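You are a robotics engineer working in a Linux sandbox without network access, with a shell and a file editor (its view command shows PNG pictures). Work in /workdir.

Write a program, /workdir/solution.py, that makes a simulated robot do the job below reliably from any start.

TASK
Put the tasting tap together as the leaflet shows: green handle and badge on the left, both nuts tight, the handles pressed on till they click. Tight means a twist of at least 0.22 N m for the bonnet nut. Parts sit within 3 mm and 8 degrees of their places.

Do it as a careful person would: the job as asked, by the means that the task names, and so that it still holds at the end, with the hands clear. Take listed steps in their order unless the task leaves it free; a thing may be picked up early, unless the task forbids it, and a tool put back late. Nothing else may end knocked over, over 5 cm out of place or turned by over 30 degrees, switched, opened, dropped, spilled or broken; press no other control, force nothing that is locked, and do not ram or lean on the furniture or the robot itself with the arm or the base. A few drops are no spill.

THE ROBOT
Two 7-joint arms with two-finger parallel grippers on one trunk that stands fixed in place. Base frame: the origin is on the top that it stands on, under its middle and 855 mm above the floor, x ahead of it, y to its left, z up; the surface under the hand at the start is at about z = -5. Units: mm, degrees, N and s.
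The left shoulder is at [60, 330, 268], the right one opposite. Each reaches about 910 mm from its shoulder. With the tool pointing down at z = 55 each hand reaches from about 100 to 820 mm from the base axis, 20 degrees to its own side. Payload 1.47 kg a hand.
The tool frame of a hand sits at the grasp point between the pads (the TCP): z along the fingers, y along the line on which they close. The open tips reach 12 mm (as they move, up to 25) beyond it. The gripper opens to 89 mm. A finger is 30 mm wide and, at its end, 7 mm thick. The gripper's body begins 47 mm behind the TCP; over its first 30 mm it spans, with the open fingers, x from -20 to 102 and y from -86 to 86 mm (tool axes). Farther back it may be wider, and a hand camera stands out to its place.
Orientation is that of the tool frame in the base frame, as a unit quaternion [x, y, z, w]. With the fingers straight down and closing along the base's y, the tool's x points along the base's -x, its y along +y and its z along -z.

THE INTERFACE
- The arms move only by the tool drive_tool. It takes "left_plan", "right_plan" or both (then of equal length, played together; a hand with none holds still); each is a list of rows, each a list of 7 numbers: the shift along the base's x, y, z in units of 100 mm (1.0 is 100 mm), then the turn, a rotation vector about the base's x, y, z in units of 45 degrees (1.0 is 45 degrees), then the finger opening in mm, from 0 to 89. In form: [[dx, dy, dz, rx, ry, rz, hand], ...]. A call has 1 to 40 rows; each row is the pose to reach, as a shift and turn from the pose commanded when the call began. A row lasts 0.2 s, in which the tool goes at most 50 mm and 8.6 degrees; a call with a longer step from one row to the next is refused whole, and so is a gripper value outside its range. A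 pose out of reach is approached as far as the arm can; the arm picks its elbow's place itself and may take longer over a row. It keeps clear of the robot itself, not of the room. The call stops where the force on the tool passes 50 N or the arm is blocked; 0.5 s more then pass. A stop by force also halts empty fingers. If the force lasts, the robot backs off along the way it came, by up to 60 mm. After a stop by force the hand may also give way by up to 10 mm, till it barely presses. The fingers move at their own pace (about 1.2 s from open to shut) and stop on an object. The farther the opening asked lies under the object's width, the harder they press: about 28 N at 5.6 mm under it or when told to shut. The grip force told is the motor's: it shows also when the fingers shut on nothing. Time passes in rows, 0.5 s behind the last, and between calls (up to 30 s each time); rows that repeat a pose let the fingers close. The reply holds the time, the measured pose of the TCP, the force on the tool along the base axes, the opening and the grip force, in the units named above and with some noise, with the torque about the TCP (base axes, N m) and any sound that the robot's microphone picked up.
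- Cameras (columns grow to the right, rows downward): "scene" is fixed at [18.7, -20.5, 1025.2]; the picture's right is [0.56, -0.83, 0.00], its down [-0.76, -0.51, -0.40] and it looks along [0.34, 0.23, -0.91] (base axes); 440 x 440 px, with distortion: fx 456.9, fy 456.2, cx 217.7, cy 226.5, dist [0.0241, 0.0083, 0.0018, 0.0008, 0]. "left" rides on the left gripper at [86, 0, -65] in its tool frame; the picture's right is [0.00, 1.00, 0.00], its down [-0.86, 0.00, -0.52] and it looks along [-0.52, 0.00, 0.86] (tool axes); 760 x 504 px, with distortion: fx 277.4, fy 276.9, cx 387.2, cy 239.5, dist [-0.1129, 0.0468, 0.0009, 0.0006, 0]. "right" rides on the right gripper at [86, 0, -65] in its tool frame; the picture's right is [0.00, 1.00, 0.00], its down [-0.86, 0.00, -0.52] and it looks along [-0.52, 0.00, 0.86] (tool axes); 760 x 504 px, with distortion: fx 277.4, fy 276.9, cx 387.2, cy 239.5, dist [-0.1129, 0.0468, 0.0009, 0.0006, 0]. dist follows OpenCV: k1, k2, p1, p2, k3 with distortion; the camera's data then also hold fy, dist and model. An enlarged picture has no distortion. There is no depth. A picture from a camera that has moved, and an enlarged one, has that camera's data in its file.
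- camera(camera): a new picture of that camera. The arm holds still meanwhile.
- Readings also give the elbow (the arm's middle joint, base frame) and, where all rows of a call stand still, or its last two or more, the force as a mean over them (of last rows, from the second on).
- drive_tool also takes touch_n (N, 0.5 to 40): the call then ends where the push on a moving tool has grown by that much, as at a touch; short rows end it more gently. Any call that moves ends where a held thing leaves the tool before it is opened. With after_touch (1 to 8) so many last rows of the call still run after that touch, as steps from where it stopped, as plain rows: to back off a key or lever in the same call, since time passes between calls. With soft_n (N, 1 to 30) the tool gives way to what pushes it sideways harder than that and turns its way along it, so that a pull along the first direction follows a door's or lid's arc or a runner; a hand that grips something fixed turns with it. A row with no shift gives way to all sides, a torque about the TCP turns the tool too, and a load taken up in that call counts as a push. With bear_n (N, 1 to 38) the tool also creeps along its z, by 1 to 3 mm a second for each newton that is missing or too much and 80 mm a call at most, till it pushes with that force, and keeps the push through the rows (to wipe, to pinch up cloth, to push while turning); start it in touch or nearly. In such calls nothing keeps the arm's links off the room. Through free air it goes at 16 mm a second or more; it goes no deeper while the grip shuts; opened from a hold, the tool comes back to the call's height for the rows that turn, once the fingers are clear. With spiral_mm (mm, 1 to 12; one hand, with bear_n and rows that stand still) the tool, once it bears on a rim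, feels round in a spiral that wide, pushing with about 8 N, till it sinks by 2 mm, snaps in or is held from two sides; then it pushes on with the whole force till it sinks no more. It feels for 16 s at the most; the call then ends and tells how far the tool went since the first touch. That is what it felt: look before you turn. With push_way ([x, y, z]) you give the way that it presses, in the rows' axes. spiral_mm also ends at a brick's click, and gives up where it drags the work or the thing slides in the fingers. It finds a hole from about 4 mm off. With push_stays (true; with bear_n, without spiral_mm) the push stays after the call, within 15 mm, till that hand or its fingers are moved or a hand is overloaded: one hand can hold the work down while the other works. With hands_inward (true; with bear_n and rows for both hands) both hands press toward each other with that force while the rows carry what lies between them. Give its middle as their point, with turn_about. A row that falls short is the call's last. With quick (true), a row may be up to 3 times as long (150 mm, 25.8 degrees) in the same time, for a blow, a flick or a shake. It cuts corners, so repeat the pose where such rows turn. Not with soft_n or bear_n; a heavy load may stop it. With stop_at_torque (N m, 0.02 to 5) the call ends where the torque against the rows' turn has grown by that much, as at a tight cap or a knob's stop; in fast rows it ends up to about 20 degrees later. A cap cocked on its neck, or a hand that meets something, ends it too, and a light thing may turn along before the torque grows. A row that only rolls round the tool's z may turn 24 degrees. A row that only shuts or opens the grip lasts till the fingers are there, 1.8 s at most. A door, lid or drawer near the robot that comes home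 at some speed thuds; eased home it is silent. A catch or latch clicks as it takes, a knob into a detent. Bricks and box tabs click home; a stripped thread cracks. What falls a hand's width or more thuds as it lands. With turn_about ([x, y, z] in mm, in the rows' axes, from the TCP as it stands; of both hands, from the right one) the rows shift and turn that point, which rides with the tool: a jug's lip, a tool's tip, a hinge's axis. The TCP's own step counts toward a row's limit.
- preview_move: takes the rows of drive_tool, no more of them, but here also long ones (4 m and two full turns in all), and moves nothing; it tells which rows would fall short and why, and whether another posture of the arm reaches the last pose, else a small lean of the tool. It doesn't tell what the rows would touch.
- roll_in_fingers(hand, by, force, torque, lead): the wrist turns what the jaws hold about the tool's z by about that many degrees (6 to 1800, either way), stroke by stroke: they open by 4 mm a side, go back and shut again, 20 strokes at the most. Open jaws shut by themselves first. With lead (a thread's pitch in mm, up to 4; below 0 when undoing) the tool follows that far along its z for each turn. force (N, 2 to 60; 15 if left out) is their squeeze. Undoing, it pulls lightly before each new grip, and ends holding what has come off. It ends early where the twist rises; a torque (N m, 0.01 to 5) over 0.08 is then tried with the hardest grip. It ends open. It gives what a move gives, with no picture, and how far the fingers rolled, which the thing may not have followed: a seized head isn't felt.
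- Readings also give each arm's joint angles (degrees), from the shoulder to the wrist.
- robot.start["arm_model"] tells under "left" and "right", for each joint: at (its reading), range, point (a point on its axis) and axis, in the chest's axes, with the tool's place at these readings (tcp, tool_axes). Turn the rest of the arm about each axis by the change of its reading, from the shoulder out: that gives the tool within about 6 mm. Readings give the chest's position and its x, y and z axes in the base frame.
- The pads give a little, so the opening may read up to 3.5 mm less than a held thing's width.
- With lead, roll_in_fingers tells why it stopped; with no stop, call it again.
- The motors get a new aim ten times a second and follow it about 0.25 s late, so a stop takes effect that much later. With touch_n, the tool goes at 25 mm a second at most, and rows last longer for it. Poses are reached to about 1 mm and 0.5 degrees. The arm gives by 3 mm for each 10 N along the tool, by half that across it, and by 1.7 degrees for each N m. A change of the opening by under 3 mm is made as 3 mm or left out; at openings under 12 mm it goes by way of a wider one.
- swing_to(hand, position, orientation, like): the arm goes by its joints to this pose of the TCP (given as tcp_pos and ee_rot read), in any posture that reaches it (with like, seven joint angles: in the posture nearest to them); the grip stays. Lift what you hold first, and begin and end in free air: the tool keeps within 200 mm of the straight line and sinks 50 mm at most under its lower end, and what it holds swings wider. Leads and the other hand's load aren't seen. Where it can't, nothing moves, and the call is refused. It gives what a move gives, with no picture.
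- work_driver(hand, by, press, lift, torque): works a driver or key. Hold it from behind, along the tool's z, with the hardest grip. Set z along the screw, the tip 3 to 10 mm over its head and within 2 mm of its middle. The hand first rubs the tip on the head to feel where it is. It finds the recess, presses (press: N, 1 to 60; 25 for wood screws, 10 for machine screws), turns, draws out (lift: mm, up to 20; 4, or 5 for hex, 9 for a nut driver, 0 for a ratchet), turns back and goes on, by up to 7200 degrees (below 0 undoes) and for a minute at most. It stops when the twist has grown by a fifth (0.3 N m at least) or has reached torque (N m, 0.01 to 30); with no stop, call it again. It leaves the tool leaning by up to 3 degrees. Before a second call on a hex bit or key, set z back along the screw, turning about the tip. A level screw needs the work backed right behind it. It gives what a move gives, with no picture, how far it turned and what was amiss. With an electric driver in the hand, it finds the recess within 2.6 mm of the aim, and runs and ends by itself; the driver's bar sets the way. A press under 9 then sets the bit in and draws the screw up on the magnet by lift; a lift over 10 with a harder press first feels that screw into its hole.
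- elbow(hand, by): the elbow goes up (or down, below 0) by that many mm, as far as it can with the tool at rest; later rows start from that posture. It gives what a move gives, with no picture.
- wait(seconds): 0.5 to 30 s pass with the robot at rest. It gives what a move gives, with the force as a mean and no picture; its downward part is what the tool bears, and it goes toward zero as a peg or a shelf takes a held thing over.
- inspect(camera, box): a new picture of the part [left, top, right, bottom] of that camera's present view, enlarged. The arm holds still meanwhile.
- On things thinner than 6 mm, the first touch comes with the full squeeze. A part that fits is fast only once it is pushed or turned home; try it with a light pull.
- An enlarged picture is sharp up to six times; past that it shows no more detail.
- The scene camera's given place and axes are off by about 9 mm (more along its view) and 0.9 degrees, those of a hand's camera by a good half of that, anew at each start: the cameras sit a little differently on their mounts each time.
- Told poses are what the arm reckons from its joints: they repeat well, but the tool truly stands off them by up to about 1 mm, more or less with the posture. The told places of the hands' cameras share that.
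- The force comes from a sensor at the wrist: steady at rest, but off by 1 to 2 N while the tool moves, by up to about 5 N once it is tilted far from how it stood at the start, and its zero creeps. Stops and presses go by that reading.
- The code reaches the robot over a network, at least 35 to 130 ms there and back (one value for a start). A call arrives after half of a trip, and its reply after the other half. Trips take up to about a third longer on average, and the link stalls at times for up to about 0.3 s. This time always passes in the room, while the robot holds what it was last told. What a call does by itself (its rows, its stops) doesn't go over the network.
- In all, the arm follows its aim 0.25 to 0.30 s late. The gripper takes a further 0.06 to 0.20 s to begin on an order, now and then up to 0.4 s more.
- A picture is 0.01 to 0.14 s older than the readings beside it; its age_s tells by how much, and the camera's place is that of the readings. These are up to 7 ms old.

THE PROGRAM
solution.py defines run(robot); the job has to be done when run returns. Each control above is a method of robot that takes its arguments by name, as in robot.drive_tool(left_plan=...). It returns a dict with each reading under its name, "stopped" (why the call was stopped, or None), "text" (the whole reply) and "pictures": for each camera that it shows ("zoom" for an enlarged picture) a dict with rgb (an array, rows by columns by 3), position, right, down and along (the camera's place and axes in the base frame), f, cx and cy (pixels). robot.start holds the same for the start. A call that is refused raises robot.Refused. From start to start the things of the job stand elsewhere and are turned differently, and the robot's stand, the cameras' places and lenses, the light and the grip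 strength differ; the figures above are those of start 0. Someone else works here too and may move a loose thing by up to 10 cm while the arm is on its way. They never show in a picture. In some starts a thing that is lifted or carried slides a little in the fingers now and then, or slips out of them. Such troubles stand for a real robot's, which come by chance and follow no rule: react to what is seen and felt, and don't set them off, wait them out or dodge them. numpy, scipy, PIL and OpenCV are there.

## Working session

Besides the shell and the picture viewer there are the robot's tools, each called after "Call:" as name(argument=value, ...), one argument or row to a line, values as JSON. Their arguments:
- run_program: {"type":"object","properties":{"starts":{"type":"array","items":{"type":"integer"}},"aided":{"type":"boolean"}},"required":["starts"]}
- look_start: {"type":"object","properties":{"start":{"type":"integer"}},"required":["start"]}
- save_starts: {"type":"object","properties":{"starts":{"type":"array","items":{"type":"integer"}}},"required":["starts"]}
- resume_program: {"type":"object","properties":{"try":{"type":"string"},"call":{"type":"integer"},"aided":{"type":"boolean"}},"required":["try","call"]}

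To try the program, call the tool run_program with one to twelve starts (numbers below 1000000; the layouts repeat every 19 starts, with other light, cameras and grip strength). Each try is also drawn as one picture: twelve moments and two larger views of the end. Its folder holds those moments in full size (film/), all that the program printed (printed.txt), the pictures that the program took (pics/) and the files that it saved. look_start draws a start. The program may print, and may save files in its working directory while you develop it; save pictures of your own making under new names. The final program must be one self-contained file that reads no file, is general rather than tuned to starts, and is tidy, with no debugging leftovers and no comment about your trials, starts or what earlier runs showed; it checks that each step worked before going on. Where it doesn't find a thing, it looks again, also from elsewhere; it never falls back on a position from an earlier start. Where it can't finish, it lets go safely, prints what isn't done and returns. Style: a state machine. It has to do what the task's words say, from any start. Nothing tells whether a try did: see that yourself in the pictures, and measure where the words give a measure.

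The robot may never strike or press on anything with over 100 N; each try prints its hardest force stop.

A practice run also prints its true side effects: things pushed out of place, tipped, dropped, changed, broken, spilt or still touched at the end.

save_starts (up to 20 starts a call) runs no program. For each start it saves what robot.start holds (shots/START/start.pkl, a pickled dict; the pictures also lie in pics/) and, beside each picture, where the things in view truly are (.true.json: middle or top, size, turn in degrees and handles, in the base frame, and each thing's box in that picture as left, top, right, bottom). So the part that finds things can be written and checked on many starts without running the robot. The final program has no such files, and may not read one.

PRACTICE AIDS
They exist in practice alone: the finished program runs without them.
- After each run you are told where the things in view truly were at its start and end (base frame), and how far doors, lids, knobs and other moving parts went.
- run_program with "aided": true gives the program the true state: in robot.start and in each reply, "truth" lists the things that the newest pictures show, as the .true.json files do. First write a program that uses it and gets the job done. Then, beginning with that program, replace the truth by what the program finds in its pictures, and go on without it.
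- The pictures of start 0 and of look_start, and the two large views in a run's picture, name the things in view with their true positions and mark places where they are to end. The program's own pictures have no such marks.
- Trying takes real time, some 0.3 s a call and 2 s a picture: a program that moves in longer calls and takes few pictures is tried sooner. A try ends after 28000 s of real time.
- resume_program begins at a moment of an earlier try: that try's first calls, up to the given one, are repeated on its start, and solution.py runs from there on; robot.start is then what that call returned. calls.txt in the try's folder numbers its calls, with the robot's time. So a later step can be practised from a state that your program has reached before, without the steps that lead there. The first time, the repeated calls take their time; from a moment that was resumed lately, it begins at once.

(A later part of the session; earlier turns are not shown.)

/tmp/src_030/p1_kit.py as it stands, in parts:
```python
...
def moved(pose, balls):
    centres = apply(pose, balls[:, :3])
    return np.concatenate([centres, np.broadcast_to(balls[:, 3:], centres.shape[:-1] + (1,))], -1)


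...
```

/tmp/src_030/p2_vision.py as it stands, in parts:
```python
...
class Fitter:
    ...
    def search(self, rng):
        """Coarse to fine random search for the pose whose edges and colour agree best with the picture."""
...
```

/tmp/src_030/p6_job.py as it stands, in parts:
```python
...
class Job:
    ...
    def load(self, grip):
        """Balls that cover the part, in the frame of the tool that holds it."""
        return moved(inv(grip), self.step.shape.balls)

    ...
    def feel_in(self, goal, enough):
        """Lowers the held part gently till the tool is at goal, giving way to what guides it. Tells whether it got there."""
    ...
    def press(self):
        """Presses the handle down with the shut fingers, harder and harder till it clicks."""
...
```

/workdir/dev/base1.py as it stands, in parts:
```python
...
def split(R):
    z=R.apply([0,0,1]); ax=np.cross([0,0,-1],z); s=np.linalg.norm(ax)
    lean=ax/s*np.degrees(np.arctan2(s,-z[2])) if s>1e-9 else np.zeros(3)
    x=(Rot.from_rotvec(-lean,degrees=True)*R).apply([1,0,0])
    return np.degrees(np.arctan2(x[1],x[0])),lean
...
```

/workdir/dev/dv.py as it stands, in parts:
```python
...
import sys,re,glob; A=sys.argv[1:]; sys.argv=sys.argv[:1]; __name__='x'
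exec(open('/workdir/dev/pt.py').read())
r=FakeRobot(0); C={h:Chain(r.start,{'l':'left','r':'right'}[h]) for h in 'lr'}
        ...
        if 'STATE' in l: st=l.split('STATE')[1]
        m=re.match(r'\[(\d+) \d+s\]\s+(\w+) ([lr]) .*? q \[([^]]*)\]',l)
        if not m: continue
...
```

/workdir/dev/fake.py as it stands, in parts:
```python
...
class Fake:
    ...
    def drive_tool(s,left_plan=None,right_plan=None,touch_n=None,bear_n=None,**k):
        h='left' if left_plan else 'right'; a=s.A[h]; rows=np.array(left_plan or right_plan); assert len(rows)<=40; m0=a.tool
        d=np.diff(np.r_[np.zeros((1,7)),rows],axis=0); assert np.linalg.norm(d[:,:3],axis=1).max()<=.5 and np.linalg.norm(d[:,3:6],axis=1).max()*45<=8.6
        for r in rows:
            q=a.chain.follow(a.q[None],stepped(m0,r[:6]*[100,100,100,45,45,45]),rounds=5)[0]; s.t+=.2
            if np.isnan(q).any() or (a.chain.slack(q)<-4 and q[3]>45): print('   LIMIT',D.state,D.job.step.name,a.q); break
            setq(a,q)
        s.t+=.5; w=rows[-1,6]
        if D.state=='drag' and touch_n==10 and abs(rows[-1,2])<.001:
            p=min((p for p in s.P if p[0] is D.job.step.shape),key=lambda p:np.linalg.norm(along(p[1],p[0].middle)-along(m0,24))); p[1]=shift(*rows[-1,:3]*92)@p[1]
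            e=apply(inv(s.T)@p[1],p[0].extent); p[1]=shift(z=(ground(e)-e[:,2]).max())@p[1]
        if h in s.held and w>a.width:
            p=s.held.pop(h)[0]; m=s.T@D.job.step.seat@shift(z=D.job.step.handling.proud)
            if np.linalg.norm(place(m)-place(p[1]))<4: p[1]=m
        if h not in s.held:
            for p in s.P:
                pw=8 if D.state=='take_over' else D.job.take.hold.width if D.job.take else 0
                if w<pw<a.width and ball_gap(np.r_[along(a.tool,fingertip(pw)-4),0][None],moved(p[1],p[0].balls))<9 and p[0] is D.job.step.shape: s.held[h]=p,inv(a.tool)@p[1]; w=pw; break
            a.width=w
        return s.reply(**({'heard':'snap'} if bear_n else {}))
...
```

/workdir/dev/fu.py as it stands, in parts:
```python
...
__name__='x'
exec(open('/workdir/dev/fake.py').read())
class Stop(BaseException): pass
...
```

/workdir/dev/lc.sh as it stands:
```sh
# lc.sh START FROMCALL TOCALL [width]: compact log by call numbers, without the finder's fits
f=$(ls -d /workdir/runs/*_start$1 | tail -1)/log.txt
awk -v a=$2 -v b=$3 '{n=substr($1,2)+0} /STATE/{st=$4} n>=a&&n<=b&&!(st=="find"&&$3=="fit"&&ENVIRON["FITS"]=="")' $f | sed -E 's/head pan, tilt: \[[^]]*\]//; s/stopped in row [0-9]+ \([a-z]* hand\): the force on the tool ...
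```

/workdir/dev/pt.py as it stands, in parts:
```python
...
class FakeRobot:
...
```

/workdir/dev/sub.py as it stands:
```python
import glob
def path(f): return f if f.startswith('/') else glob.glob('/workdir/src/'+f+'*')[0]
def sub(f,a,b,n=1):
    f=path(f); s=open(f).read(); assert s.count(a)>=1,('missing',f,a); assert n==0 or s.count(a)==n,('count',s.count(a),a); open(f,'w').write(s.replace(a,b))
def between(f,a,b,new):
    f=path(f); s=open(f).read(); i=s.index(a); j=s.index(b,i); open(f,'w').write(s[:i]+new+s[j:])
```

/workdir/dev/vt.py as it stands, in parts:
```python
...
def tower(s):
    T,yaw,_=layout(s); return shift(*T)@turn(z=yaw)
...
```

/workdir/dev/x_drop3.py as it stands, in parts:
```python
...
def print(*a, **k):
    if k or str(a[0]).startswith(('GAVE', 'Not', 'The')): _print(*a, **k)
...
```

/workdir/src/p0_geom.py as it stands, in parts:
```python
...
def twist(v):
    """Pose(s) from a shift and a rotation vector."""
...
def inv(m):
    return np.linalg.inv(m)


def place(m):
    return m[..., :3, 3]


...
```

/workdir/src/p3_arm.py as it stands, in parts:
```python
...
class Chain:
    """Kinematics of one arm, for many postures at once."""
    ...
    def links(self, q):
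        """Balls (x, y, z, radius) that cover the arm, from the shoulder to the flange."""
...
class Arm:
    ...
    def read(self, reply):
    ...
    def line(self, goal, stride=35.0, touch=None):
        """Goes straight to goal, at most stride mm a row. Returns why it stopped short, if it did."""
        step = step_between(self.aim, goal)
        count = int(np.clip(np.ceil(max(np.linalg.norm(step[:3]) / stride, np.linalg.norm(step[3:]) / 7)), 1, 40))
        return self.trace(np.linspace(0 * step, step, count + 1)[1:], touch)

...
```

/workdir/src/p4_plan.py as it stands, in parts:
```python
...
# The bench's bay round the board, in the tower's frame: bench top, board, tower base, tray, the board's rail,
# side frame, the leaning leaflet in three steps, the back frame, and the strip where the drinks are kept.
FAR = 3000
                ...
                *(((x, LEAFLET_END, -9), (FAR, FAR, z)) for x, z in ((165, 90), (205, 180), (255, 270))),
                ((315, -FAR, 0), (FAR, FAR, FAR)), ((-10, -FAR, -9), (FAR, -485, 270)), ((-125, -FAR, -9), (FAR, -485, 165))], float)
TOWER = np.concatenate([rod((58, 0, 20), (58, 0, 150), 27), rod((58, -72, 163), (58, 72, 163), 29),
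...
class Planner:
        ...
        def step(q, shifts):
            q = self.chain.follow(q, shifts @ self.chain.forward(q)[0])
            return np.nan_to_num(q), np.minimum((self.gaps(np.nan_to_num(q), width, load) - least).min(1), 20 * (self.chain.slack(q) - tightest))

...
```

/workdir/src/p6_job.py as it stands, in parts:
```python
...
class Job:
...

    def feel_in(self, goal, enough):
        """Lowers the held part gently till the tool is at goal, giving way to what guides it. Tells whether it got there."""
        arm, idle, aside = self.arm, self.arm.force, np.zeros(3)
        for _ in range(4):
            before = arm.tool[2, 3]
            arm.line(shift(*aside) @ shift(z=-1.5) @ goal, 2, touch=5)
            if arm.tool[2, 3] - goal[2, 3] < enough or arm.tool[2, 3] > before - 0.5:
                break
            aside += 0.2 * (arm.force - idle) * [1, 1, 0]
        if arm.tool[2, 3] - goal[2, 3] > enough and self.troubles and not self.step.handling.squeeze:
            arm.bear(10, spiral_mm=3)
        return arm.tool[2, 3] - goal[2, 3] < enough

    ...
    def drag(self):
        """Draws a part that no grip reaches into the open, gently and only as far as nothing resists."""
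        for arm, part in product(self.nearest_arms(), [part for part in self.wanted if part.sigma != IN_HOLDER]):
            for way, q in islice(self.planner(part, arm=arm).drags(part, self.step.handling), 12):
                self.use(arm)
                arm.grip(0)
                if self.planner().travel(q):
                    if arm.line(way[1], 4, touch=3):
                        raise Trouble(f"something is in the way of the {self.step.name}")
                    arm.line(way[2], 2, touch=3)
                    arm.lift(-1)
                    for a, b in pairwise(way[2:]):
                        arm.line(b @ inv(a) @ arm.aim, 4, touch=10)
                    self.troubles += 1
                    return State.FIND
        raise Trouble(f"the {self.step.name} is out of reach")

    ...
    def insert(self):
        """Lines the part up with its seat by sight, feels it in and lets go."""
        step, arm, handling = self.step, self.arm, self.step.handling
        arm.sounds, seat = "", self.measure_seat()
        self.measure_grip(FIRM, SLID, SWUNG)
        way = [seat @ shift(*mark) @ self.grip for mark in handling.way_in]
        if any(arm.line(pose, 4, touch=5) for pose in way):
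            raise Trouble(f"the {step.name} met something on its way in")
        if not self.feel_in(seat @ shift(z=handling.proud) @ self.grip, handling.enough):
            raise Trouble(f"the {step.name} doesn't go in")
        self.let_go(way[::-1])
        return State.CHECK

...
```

```bash
cd /workdir && Q=1 sh dev/lc.sh 230 192 196 150; sh dev/lc.sh 230 762 773 150; echo; sh dev/lc.sh 228 1052 1082 140 | grep -v "swing"; grep -c "STATE set_down" /tmp/fake_old/9/log.txt /tmp/fake/9/log.txt
```

```text
[193] fit GRID (-204.4,16.2,88.0 t158.8@1 x@166) [1.8 -0.8 -2.1] e0.71 c1.00 s0.67
[193] fit GRID (-204.5,16.0,88.4 t159.4@1 x@167) [1.7 -1. -1.7] e0.64 c1.00 s0.64
[193] hold_out drip grid
[194] drive l (-174.6,97.4,185.5 t21.6@-178 x@-103) q [73 -59 8 170 -16 66 -20] F [-1. -2.1 -1.1] w 74.1 the left forearm leant on something, up to 51
[194] TROUBLE hold_out drip grid Trouble('the left arm stopped on its way (stopped in row 6 (left hand): the arm was blocked (forearm on something out
[194] recover drip grid
[195] drive l (-175.4,97.8,197.3 t21.7@-178 x@-103) q [73 -60 8 168 -15 68 -20] w 74.1 hardest press of base, trunk or arm so far: 51 N | stops so far
[196] drive l (-175.2,97.9,257.3 t21.6@-178 x@-103) q [72 -60 8 159 -15 78 -24] w 74.1 hardest press of base, trunk or arm so far: 51 N | stops so far
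[196] carry drip grid
[762] seen BADGE_white (131.3,-23.6,9.7 t66.5@-95 x@-8) A s0.81
[762] cpu 71
[762] approach white badge
[762] drag white badge
[763] swing l (20.1,250.5,400.4 t0.3@108 x@90) w 32.7 dq 1 hardest press of base, trunk or arm so far: 51 N | stops so far: 1
[764] drive r (20.3,-280.1,400.1 t0.3@-162 x@-90) w 0.0 hardest press of base, trunk or arm so far: 51 N | stops so far: 1
[765] drive r (19.8,-280.8,460.2 t0.1@-136 x@-90) F [0.3 -1.3 -0.9] w 0.0 hardest press of base, trunk or arm so far: 51 N | stops so far: 1
[766] swing r (118.7,-130.6,397.7 t47.9@-81 x@-171) F [0.8 -0.4 -1.2] w 0.0 dq 3 hardest press of base, trunk or arm so far: 51 N | stops so far: 1
[767] drive r (118.3,-130.4,97.6 t48.0@-81 x@-171) F [0.2 -0.4 -1.1] w 0.0 hardest press of base, trunk or arm so far: 51 N | stops so far: 1
[768] drive r (114.4,-108.1,77.8 t47.9@-81 x@-171) F [0.7 -0.9 -1.] w 0.0 T hardest press of base, trunk or arm so far: 51 N | stops so far: 1
[769] drive r (114.9,-108.2,52.3 t47.9@-81 x@-171) w 0.0 T hardest press of base, trunk or arm so far: 51 N | stops so far: 1
[770] drive r (114.9,-108.3,51.2 t47.9@-81 x@-171) w 0.0 hardest press of base, trunk or arm so far: 51 N | stops so far: 1
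[771] drive r (115.8,-90.8,52.5 t47.9@-81 x@-171) F [0.6 -0.4 -1.] w 0.0 T hardest press of base, trunk or arm so far: 51 N | stops so far: 2, the har
[772] drive r (117.0,-90.8,79.4 t47.9@-81 x@-171) F [0.5 -0.5 -1.2] w 0.0 T hardest press of base, trunk or arm so far: 51 N | stops so far: 2, the ha
[773] drive r (120.2,-113.7,98.9 t47.9@-81 x@-171) w 0.0 T hardest press of base, trunk or arm so far: 51 N | stops so far: 2, the hardest at 50 N
[773] find white badge

[1052] drive r (41.1,-260.1,99.6 t48.4@5 x@-173) F [1.4 -0.6 0.2] w 66.3 
[1053] drive r (41.1,-260.1,248.2 t48.4@5 x@-173) F [1.6 -0.7 0.4] w 66.3 
[1056] drive r (40.3,-268.4,97.5 t4.0@-85 x@-24) F [1.1 0.4 0.4] w 66.3 
[1056] grasp white badge
[1058] seen BADGE_white (63.5,-284.2,3.9 t89.2@141 x@89) A s0.78
[1059] drive r (42.8,-264.9,60.4 t1.5@-95 x@-24) w 66.3 T 
[1061] seen BADGE_white (63.8,-284.4,4.1 t89.7@141 x@71) A s0.79
[1062] drive r (43.1,-263.9,25.3 t0.9@-104 x@-24) w 66.3 T 
[1063] drive r (43.4,-264.1,25.5 t0.9@-104 x@-24) w 46.3 
[1064] drive r (43.3,-264.0,25.5 t0.9@-104 x@-24) w 46.3 
[1065] drive r (42.8,-264.3,60.3 t0.9@-104 x@-24) w 46.3 
[1066] drive r (42.8,-265.1,95.7 t0.9@-97 x@-24) w 46.3 
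[1066] carry white badge
[1068] fit BADGE_white (62.6,-284.8,72.5 t89.5@141 x@107) [-0.7 0.8 -1.5] e0.74 c0.47 s0.64
[1068] fit BADGE_white (62.7,-284.6,73.0 t90.0@141 x@39) [-0.6 0.9 -1.] e0.77 c0.46 s0.68
[1068] set_down white badge
[1069] drive r (42.0,-265.0,185.6 t0.9@-104 x@-24) w 46.0 
[1071] drive r (-90.4,-249.3,45.3 t0.3@-159 x@-45) w 46.0 T | TOUCH
[1072] drive r (-90.3,-249.1,45.1 t0.3@-159 x@-45) w 46.0 T | TOUCH
[1073] drive r (-91.2,-251.5,43.6 t0.5@-141 x@-45) w 46.0 {'bear_n': 10, 'push_way': [0, 0, -1], 'spiral_mm': 3} the right tool went since t
[1073] TROUBLE set_down white badge Trouble("the white badge can't be put down here")
[1073] cpu 34
[1073] recover white badge
[1074] drive r (-91.1,-251.7,58.6 t0.7@-145 x@-45) w 46.0 | stops so far: 1, the hardest at 50 N
[1075] drive r (-91.1,-251.2,118.7 t0.5@-141 x@-45) F [1.1 0.6 -0.4] w 46.0 | stops so far: 1, the hardest at 50 N
[1075] carry white badge
[1077] fit BADGE_white (-82.0,-274.6,98.5 t91.1@120 x@-33) [-2.8 1.7 2.3] e0.38 c0.92 s0.33
[1077] fit BADGE_white (-80.3,-275.6,102.5 t100.1@120 x@-43) [-1. 0.7 6.4] e0.79 c0.80 s0.77
[1077] set_down white badge
[1079] drive r (-82.4,-235.2,44.4 t10.3@13 x@15) w 46.0 T | stops so far: 1, the hardest at 50 N | TOUCH
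[1080] drive r (-82.3,-235.0,44.4 t10.3@13 x@15) w 46.0 T | stops so far: 1, the hardest at 50 N | TOUCH
[1081] drive r (-83.7,-233.5,26.0 t10.6@15 x@15) F [-0.4 0.3 1.5] w 46.0 {'bear_n': 10, 'push_way': [0, 0, -1], 'spiral_mm': 3} the right to
[1082] drive r (-83.6,-233.4,26.0 t10.6@15 x@15) w 59.5 | stops so far: 1, the hardest at 50 N
/tmp/fake_old/9/log.txt:1
/tmp/fake/9/log.txt:2
```

```bash
cd /workdir
cat > /tmp/t.py <<'EOF'
import sys,re; __name__='x'
exec(open('/workdir/dev/pt.py').read())
r=FakeRobot(7); C={h[0]:Chain(r.start,h) for h in('left','right')}
for n,q in ((2,[73,-59,8,170,-16,66,-20]),(7,[66,-64,-10,154,-17,89,-107]),(7,[107,-58,-20,118,-25,118,-86]),(0,[39,-82,-68,164,-41,46,53]),(0,[46,-82,-48,153,-28,57,60]),(0,[52,-75,-39,139,-20,65,64])):
    L=moved(inv(tower(n)),C['l'].links(np.array([q],float))[0]); print(n,L[[4,5,6,7,8]].round().astype(int).tolist())
# extremes of all logged postures without contact
B={'l':[],'r':[]}
for f in sorted(glob.glob('/workdir/runs/0[23]*/log.txt')):
    n=int(f.split('start')[1].split('/')[0]); t=open(f).read(); m=re.search(r'left mount .* tower (\[.*\])',t)
    if not m: continue
    T=twist(eval(m[1]))
    for h in 'lr':
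        R_=[(int(m[1]),np.array(m[2].split(),float)) for m in re.finditer(r'\[(\d+) \d+s\] +\w+ '+h+r' .*? q \[([^]]*)\]',t)]
        L=moved(inv(T),C[h].links(np.array([x[1] for x in R_])).reshape(-1,4)).reshape(-1,16,4)[:,3:]
        B[h]+=[(f[14:26],c,b) for (c,_),l in zip(R_,L) for b in l]
for h,s in (('l',1),('r',-1)):
    b=np.array([x[2] for x in B[h]]); out=s*b[:,1]+b[:,3]
    for lo in range(-560,-100,80):
        k=np.flatnonzero((b[:,0]>=lo)&(b[:,0]<lo+80)); seen=[];o=''
        for i in k[np.argsort(-out[k])]:
            if B[h][i][0] not in seen: seen.append(B[h][i][0]); o+=' %s:%d %.0f z%.0f;'%(B[h][i][0].replace('_start','/'),B[h][i][1],out[i],b[i,2])
            if len(seen)>3: break
        print(h,lo,o)
EOF
python /tmp/t.py
```

```text
2 [[-284, 426, 376, 52], [-301, 458, 458, 58], [-209, 478, 470, 54], [-219, 379, 471, 54], [-263, 273, 468, 58]]
7 [[-296, 348, 364, 52], [-298, 392, 443, 58], [-210, 423, 428, 54], [-204, 333, 470, 54], [-231, 233, 518, 58]]
7 [[-164, 324, 385, 52], [-132, 348, 465, 58], [-44, 324, 437, 54], [-66, 270, 518, 54], [-120, 226, 609, 58]]
0 [[-444, 323, 295, 52], [-462, 406, 324, 58], [-447, 441, 237, 54], [-358, 421, 277, 54], [-275, 388, 349, 58]]
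0 [[-425, 342, 295, 52], [-438, 418, 339, 58], [-396, 467, 270, 54], [-326, 437, 332, 54], [-270, 389, 421, 58]]
0 [[-403, 351, 321, 52], [-410, 419, 379, 58], [-358, 474, 321, 54], [-298, 441, 394, 54], [-258, 388, 487, 58]]
l -560  025/84/:132 503 z473; 023/23/:193 491 z466; 028/203:265 480 z513; 023/27/:413 443 z527;
l -480  030/232:368 548 z466; 028/203:265 538 z510; 030/220:132 527 z435; 028/209:641 517 z302;
l -400  025/92/:466 571 z409; 030/230:195 569 z460; 030/220:132 565 z461; 028/201:191 553 z465;
l -320  030/230:196 585 z471; 028/201:191 571 z469; 030/220:8 569 z470; 026/101:8 563 z491;
l -240  030/230:884 564 z482; 026/100:57 543 z511; 028/201:482 531 z500; 026/101:54 525 z517;
l -160  030/235:122 406 z466; 028/209:640 397 z194; 030/220:8 389 z619; 025/92/:470 382 z541;
r -560  028/201:640 618 z491; 028/213:1132 594 z453; 021/43/:418 593 z476; 030/232:935 576 z502;
r -480  028/201:640 666 z451; 021/43/:457 639 z454; 028/213:1132 639 z459; 030/232:935 628 z489;
r -400  025/78/:850 652 z482; 030/232:1024 639 z486; 030/230:260 638 z475; 030/221:862 626 z475;
r -320  030/237:711 681 z459; 025/78/:850 673 z481; 030/221:727 672 z473; 030/230:260 671 z434;
r -240  030/237:711 692 z420; 030/221:727 672 z467; 028/218:1059 657 z493; 026/105:475 649 z482;
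r -160  030/237:795 663 z449; 028/218:1059 642 z464; 026/105:464 637 z372; 021/42/:277 583 z279;
```

```bash
cd /workdir && cat > /tmp/t.py <<'EOF'
import sys,re; __name__='x'
exec(open('/workdir/dev/pt.py').read())
r=FakeRobot(7); C={h[0]:Chain(r.start,h) for h in('left','right')}
TT=lambda d:twist(eval(re.search(r'left mount .* tower (\[.*\])',open(f'/workdir/runs/{d}/log.txt').read())[1]))
for n,q in (('030_start230',[73,-59,8,170,-16,66,-20]),('030_start235',[66,-64,-10,154,-17,89,-107]),('028_start209',[39,-82,-68,164,-41,46,53]),('028_start209',[52,-75,-39,139,-20,65,64])):
    L=moved(inv(TT(n)),C['l'].links(np.array([q],float))[0]); print(n,place(TT(n)).round(),L[[5,6,7,8]].round().astype(int).tolist())
ims=[]
for n in (3,7,10,11,13,18):
    s=pickle.load(open(f'/workdir/shots/{n}/start.pkl','rb')); ims.append(s['pictures']['scene']['rgb'])
h=380; ims=[cv2.resize(np.asarray(i,np.uint8),(int(i.shape[1]*h/i.shape[0]),h)) for i in ims]
rows=[np.hstack(ims[:3]),np.hstack(ims[3:])]; w=max(x.shape[1] for x in rows)
cv2.imwrite('/tmp/a.png',np.vstack([np.pad(x,((0,0),(0,w-x.shape[1]),(0,0))) for x in rows])[...,::-1])
EOF
python /tmp/t.py
```

```text
030_start230 [344.  39.  -0.] [[-352, 507, 464, 58], [-260, 528, 475, 54], [-269, 429, 476, 54], [-313, 323, 473, 58]]
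030_start235 [329. 215.  -1.] [[-301, 391, 444, 58], [-212, 422, 429, 54], [-206, 333, 471, 54], [-232, 232, 519, 58]]
028_start209 [354. 173.   8.] [[-462, 406, 320, 58], [-447, 441, 233, 54], [-358, 421, 273, 54], [-275, 388, 346, 58]]
028_start209 [354. 173.   8.] [[-410, 419, 375, 58], [-358, 474, 318, 54], [-298, 441, 390, 54], [-258, 389, 484, 58]]
```

View /tmp/a.png

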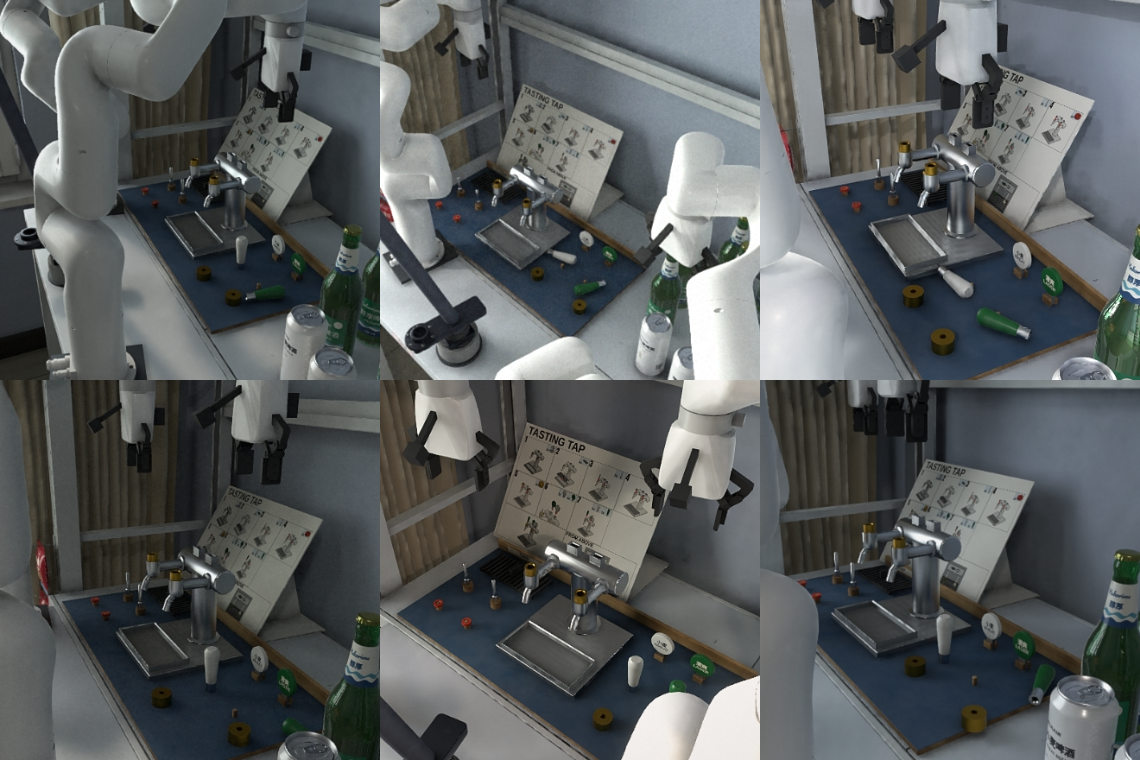

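```bash
cd /workdir && python - <<'EOF'
exec(open('/workdir/dev/sub.py').read())
sub('p4','''# side frame, the leaning leaflet in three steps, the back frame, and the strip where the drinks are kept.''','''# side frame, the leaning leaflet in three steps, the back frame, the strip where the drinks are kept, curtain and window.''')
sub('p4','''((-125, -FAR, -9), (FAR, -485, 165))], float)''','''((-125, -FAR, -9), (FAR, -485, 165)),
                ((-250, 560, -FAR), (FAR, FAR, FAR)), ((-FAR, 480, -FAR), (FAR, FAR, 330))], float)''')
sub('p6','arm.line(b @ inv(a) @ arm.aim, 4, touch=10)','arm.line(b @ inv(a) @ arm.aim, 1.5, touch=8)')
sub('/workdir/dev/fake.py','touch_n==10','touch_n==8')
sub('p6','''        if arm.tool[2, 3] - goal[2, 3] > enough and self.troubles and not self.step.handling.squeeze:
''','''        if search and arm.tool[2, 3] - goal[2, 3] > enough:
''')
sub('p6','def feel_in(self, goal, enough):','def feel_in(self, goal, enough, search=False):')
sub('p6','@ self.grip, handling.enough):','@ self.grip, handling.enough, self.troubles and not handling.squeeze):')
EOF
f() { sh dev/lc.sh $1 $2 $3 ${4:-110} | grep -v "swing\|cpu\|drive l (\(19\|20\|29\|30\)\.\|,4[0-9][0-9]\.[0-9] t" | grep -v " seen \($5\)"; }; f 237 892 971 110 'HANDLE\|NUT\|RING\|LEVER'
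```

```text
[892] seen BADGE_white (5.0,-135.2,6.2 t69.6@9 x@68) A s0.71
[892] approach white badge
[893] drive r (19.9,-280.1,399.6 t0.1@139 x@-90) F [-1.1 0.1 -0.5] w 66.8 
[895] drive r (45.4,-173.6,100.5 t28.2@-76 x@-161) w 66.8 
[895] grasp white badge
[897] seen BADGE_white (29.3,-163.0,6.0 t79.3@70 x@137) A s0.66
[897] approach white badge
[897] drag white badge
[898] drive r (45.2,-174.0,100.5 t28.1@-76 x@-161) F [-1.1 -0.2 -0.5] w 0.0 
[899] drive r (44.6,-174.1,251.2 t28.0@-77 x@-161) F [-1. -0.1 -0.5] w 0.0 
[901] drive r (44.5,-114.5,87.5 t34.9@-93 x@-143) w 0.0 
[902] drive r (44.7,-97.5,62.8 t34.9@-93 x@-143) F [-1.1 -0.2 -0.5] w 0.0 T 
[903] drive r (44.8,-97.7,50.6 t34.9@-93 x@-143) F [-1.1 -0.4 -0.4] w 0.0 T 
[904] drive r (44.9,-97.6,49.4 t34.9@-93 x@-143) F [-1.1 -0.3 -0.5] w 0.0 
[905] drive r (51.1,-147.0,49.1 t34.9@-93 x@-143) F [-1.1 -0.4 -0.5] w 0.0 T 
[906] drive r (51.0,-147.2,61.8 t34.9@-93 x@-143) F [-1. -0.2 -0.6] w 0.0 T 
[907] drive r (50.5,-164.5,86.7 t34.9@-93 x@-143) F [-1.1 -0.3 -0.6] w 0.0 T 
[907] find white badge
[920] seen BADGE_white (32.9,-173.0,11.8 t76.1@71 x@114) A s0.91
[920] approach white badge
[923] drive r (42.1,-165.5,107.3 t49.4@-31 x@176) w 84.0 
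[923] grasp white badge
[925] seen BADGE_white (33.8,-171.7,3.0 t74.5@75 x@72) A s0.63
[925] approach white badge
[926] drive r (41.9,-165.7,107.6 t49.3@-31 x@176) F [-1.1 -0.2 -0.3] w 66.8 
[927] drive r (41.1,-166.3,257.9 t48.9@-32 x@176) F [-1.4 -0.2 -0.4] w 66.8 
[930] drive r (57.1,-137.7,106.8 t15.4@-107 x@-136) w 66.8 
[930] grasp white badge
[932] seen BADGE_white (32.1,-171.3,5.0 t80.5@72 x@133) A s0.66
[932] approach white badge
[933] drive r (56.6,-137.4,106.9 t15.3@-108 x@-136) F [-1.1 0. -0.4] w 55.6 
[934] drive r (38.7,-161.7,227.5 t15.4@-108 x@-136) F [-1.1 0. -0.4] w 55.6 
[936] drive r (48.7,-163.2,99.0 t18.6@-48 x@-151) F [-1.3 0. -0.2] w 55.6 
[936] grasp white badge
[938] seen BADGE_white (32.1,-171.6,5.0 t80.3@72 x@132) A s0.64
[939] drive r (43.3,-154.1,66.2 t18.6@-48 x@-151) F [-1. 0.1 -0.3] w 55.6 T 
[941] seen BADGE_white (31.5,-171.1,5.7 t82.1@71 x@138) A s0.66
[942] drive r (39.4,-144.2,35.8 t19.2@-42 x@-151) F [-1.5 0. 1.3] w 55.6 T TOUCH
[943] drive r (42.2,-145.5,38.3 t19.2@-44 x@-152) F [1.3 -3.6 6.5] w 0.0 
[944] drive r (41.9,-145.3,39.3 t19.2@-44 x@-152) F [-1.3 0.7 2.8] w 13.6 
[945] drive r (48.5,-163.6,99.1 t19.2@-42 x@-151) F [-1.3 -0.1 -0.3] w 14.0 
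[945] TROUBLE grasp white badge Trouble('the fingers missed the white badge')
[945] recover white badge
[946] drive r (48.5,-163.7,114.0 t19.2@-42 x@-151) F [-1.5 0. -0.3] w 14.0 
[947] drive r (48.8,-162.8,175.0 t19.1@-42 x@-151) F [-1.2 0.1 -0.2] w 14.0 
[948] drive r (48.7,-162.8,174.6 t19.2@-42 x@-151) F [-1.4 0. -0.4] w 40.0 
[948] find white badge
[949] drive r (48.8,-163.3,204.6 t19.1@-42 x@-151) F [-1.1 -0.2 -0.2] w 40.0 
[957] seen BADGE_white (31.0,-168.8,8.1 t81.0@69 x@130) A s0.71
[957] approach white badge
[960] drive r (44.5,-154.8,101.7 t51.4@-28 x@170) F [-1. 0.1 -0.6] w 84.0 
[960] grasp white badge
[962] seen BADGE_white (33.5,-169.0,3.9 t78.6@72 x@105) A s0.65
[962] approach white badge
[963] drive r (44.5,-154.9,101.8 t51.2@-28 x@170) F [-1.3 0. -0.3] w 67.2 
[964] drive r (47.9,-184.7,222.3 t51.1@-29 x@170) F [-1.2 0.1 -0.5] w 67.2 
[966] drive r (44.2,-155.7,100.4 t13.3@-75 x@28) F [-1.1 0.1 -0.2] w 67.2 
[966] grasp white badge
[968] seen BADGE_white (32.2,-168.7,5.2 t80.9@68 x@129) A s0.76
[968] finish white badge
[968] GAVEUP white badge
[971] right mount [-2.23, -5.68, 20.6, -0.04, -0.43, -0.2] tower [332.09, 25.08, 5.42, -0.0, 0.0, -7.42]
[971] left mount [4.9, 0.35, -2.56, -0.15, 0.65, -0.16] tower [332.31, 24.13, 5.7, -0.0, 0.0, -7.55]
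```

```bash
cd /workdir && cat > dev/lf.sh <<'EOF'
# lf.sh START FROM TO SHAPE : very compact log of one part's story
sh /workdir/dev/lc.sh $1 $2 $3 150 | sed -E 's/ F \[-?[01]\.[0-9]? -?[01]\.[0-9]? -?[01]\.[0-9]?\]//; s/hardest press.*//; s/\| stops.*//; s/\.[0-9]([, @])/\1/g' | grep "seen $4\|fit $4\| T \|TROUBLE\|\] [a-z_]* [a-z]* [a-z]*$" | grep -v "\] \(find\|recover\|cpu\|grasp\)" | cut -c1-110
EOF
sh dev/lf.sh 221 1119 1260 BADGE_white | grep -v "drive.*,\(6[0-9]\|[7-9][0-9]\) t"; echo; sh dev/lf.sh 230 632 660 BADGE_green; echo; sh dev/lf.sh 237 312 420 LEVER
```

```text
[1119] seen BADGE_white (76,-135,4 t88@5 x@60) R s0.69
[1120] approach white badge
[1120] drag white badge
[1125] drive r (121,-102,46 t34@-115 x@-115) w 0 T 
[1126] drive r (121,-101,34 t34@-115 x@-115) w 0 T 
[1128] drive r (117,-119,34 t35@-116 x@-115) F [2 2 2.1] w 0 T 
[1129] drive r (115,-121,44 t34@-116 x@-115) w 0 T 
[1144] seen BADGE_white (-54,-342,0 t52@11 x@90) A s0.47
[1145] seen BADGE_white (126,-183,7 t80@106 x@86) A s0.74
[1146] approach white badge
[1152] seen BADGE_white (76,-146,4 t89@4 x@72) A s0.85
[1152] approach white badge
[1152] drag white badge
[1157] drive r (122,-180,44 t15@88 x@-93) w 0 T 
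[1158] drive r (122,-180,33 t15@88 x@-93) w 0 T | TOUCH
[1160] drive r (119,-160,32 t15@88 x@-93) w 0 T 
[1161] drive r (119,-160,46 t15@88 x@-93) w 0 T 
[1175] seen BADGE_white (-37,-344,-6 t20@39 x@90) A s0.51
[1176] seen BADGE_white (74,-133,11 t86@6 x@78) A s0.76
[1183] approach white badge
[1183] drag white badge
[1188] drive r (95,-107,53 t34@-93 x@-3) w 0 T 
[1189] drive r (95,-107,40 t34@-93 x@-3) w 0 T 
[1191] drive r (98,-127,39 t34@-93 x@-3) w 0 T 
[1192] drive r (98,-126,52 t34@-93 x@-3) w 0 T 
[1205] seen BADGE_white (71,-132,5 t88@7 x@17) R s0.70
[1209] approach white badge
[1209] drag white badge
[1213] drive r (110,-96,45 t15@-32 x@-167) w 0 T 
[1214] drive r (111,-96,35 t15@-32 x@-167) w 0 T | TOUCH
[1216] drive r (113,-115,34 t15@-33 x@-167) w 0 T 
[1217] drive r (113,-115,46 t15@-32 x@-167) w 0 T 
[1229] seen BADGE_white (70,-139,9 t88@6 x@31) A s0.68
[1232] approach white badge
[1232] drag white badge
[1237] drive r (112,-106,50 t34@-93 x@-144) w 0 T 
[1238] drive r (112,-106,37 t34@-93 x@-143) w 0 T 
[1240] drive r (115,-127,36 t34@-93 x@-144) w 0 T 
[1241] drive r (115,-126,48 t34@-93 x@-143) w 0 T 
[1255] seen BADGE_white (70,-140,8 t88@6 x@22) A s0.67
[1258] approach white badge
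[1258] drag white badge

[632] seen BADGE_green (92,-261,14 t77@179 x@-162) A s0.60
[645] approach green badge
[652] seen BADGE_green (93,-263,15 t76@179 x@-161) A s0.73
[653] drive r (51,-262,84 t35@-166 x@16) w 66 T 
[655] seen BADGE_green (93,-262,14 t75@179 x@-153) A s0.72
[656] drive r (51,-261,48 t34@-169 x@18) w 66 T 
[660] carry green badge

[312] seen LEVER (-88,91,24 t94@-2 x@178) A s0.62
[312] approach right lever
[317] fit LEVER (-88,91,24 t94@-2 x@178) none
[317] TROUBLE grasp right lever Trouble('the right lever is no longer where it was')
[329] seen LEVER (-37,-15,39 t109@-123 x@57) A s0.53
[330] seen LEVER (-2,-85,26 t89@179 x@179) R s0.62
[348] seen LEVER (-38,-12,27 t90@-121 x@58) R s0.61
[350] seen LEVER (-86,-89,18 t90@1 x@1) R s0.48
[361] seen LEVER (-36,-14,22 t78@-126 x@-124) A s0.59
[362] seen LEVER (-26,95,18 t90@-177 x@3) R s0.47
[364] seen LEVER (-26,95,19 t91@-177 x@3) R s0.48
[366] seen LEVER (-95,100,26 t88@-92 x@-92) R s0.52
[379] seen LEVER (-36,-12,27 t90@-122 x@58) R s0.61
[384] seen LEVER (-97,-26,28 t92@-89 x@91) R s0.62
[384] approach right lever
[393] seen LEVER (-95,-14,29 t91@-90 x@90) R s0.45
[393] TROUBLE grasp right lever Trouble('the right lever is no longer where it was')
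[410] seen LEVER (-38,-15,38 t102@-123 x@58) A s0.50
[411] seen LEVER (-2,-85,26 t88@179 x@179) R s0.64
[411] approach right lever
[418] fit LEVER (-2,-86,27 t88@179 x@179) none
[418] TROUBLE grasp right lever Trouble('the right lever is no longer where it was')
```

```bash
cd /workdir && ls -la src && cat build.sh
```

```text
total 116
drwxr-xr-x 2 agent agent  4096 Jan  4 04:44 .
drwxr-xr-x 9 agent agent  4096 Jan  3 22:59 ..
-rw-r--r-- 1 agent agent  7027 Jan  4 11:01 p0_geom.py
-rw-r--r-- 1 agent agent 12870 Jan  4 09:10 p1_kit.py
-rw-r--r-- 1 agent agent 10301 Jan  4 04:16 p2_vision.py
-rw-r--r-- 1 agent agent  9992 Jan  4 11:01 p3_arm.py
-rw-r--r-- 1 agent agent 18143 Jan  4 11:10 p4_plan.py
-rw-r--r-- 1 agent agent 11849 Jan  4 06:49 p5_find.py
-rw-r--r-- 1 agent agent 27054 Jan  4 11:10 p6_job.py
#!/bin/sh
# build.sh            -> final program;  build.sh dbg [extra.py] -> with logging shim
cd /workdir
cat src/p*.py > solution.py
if [ "$1" = dbg ]; then cat dev/shim.py >> solution.py; [ -n "$2" ] && cat dev/$2 >> solution.py; fi
python -m py_compile solution.py && wc -l solution.py
```

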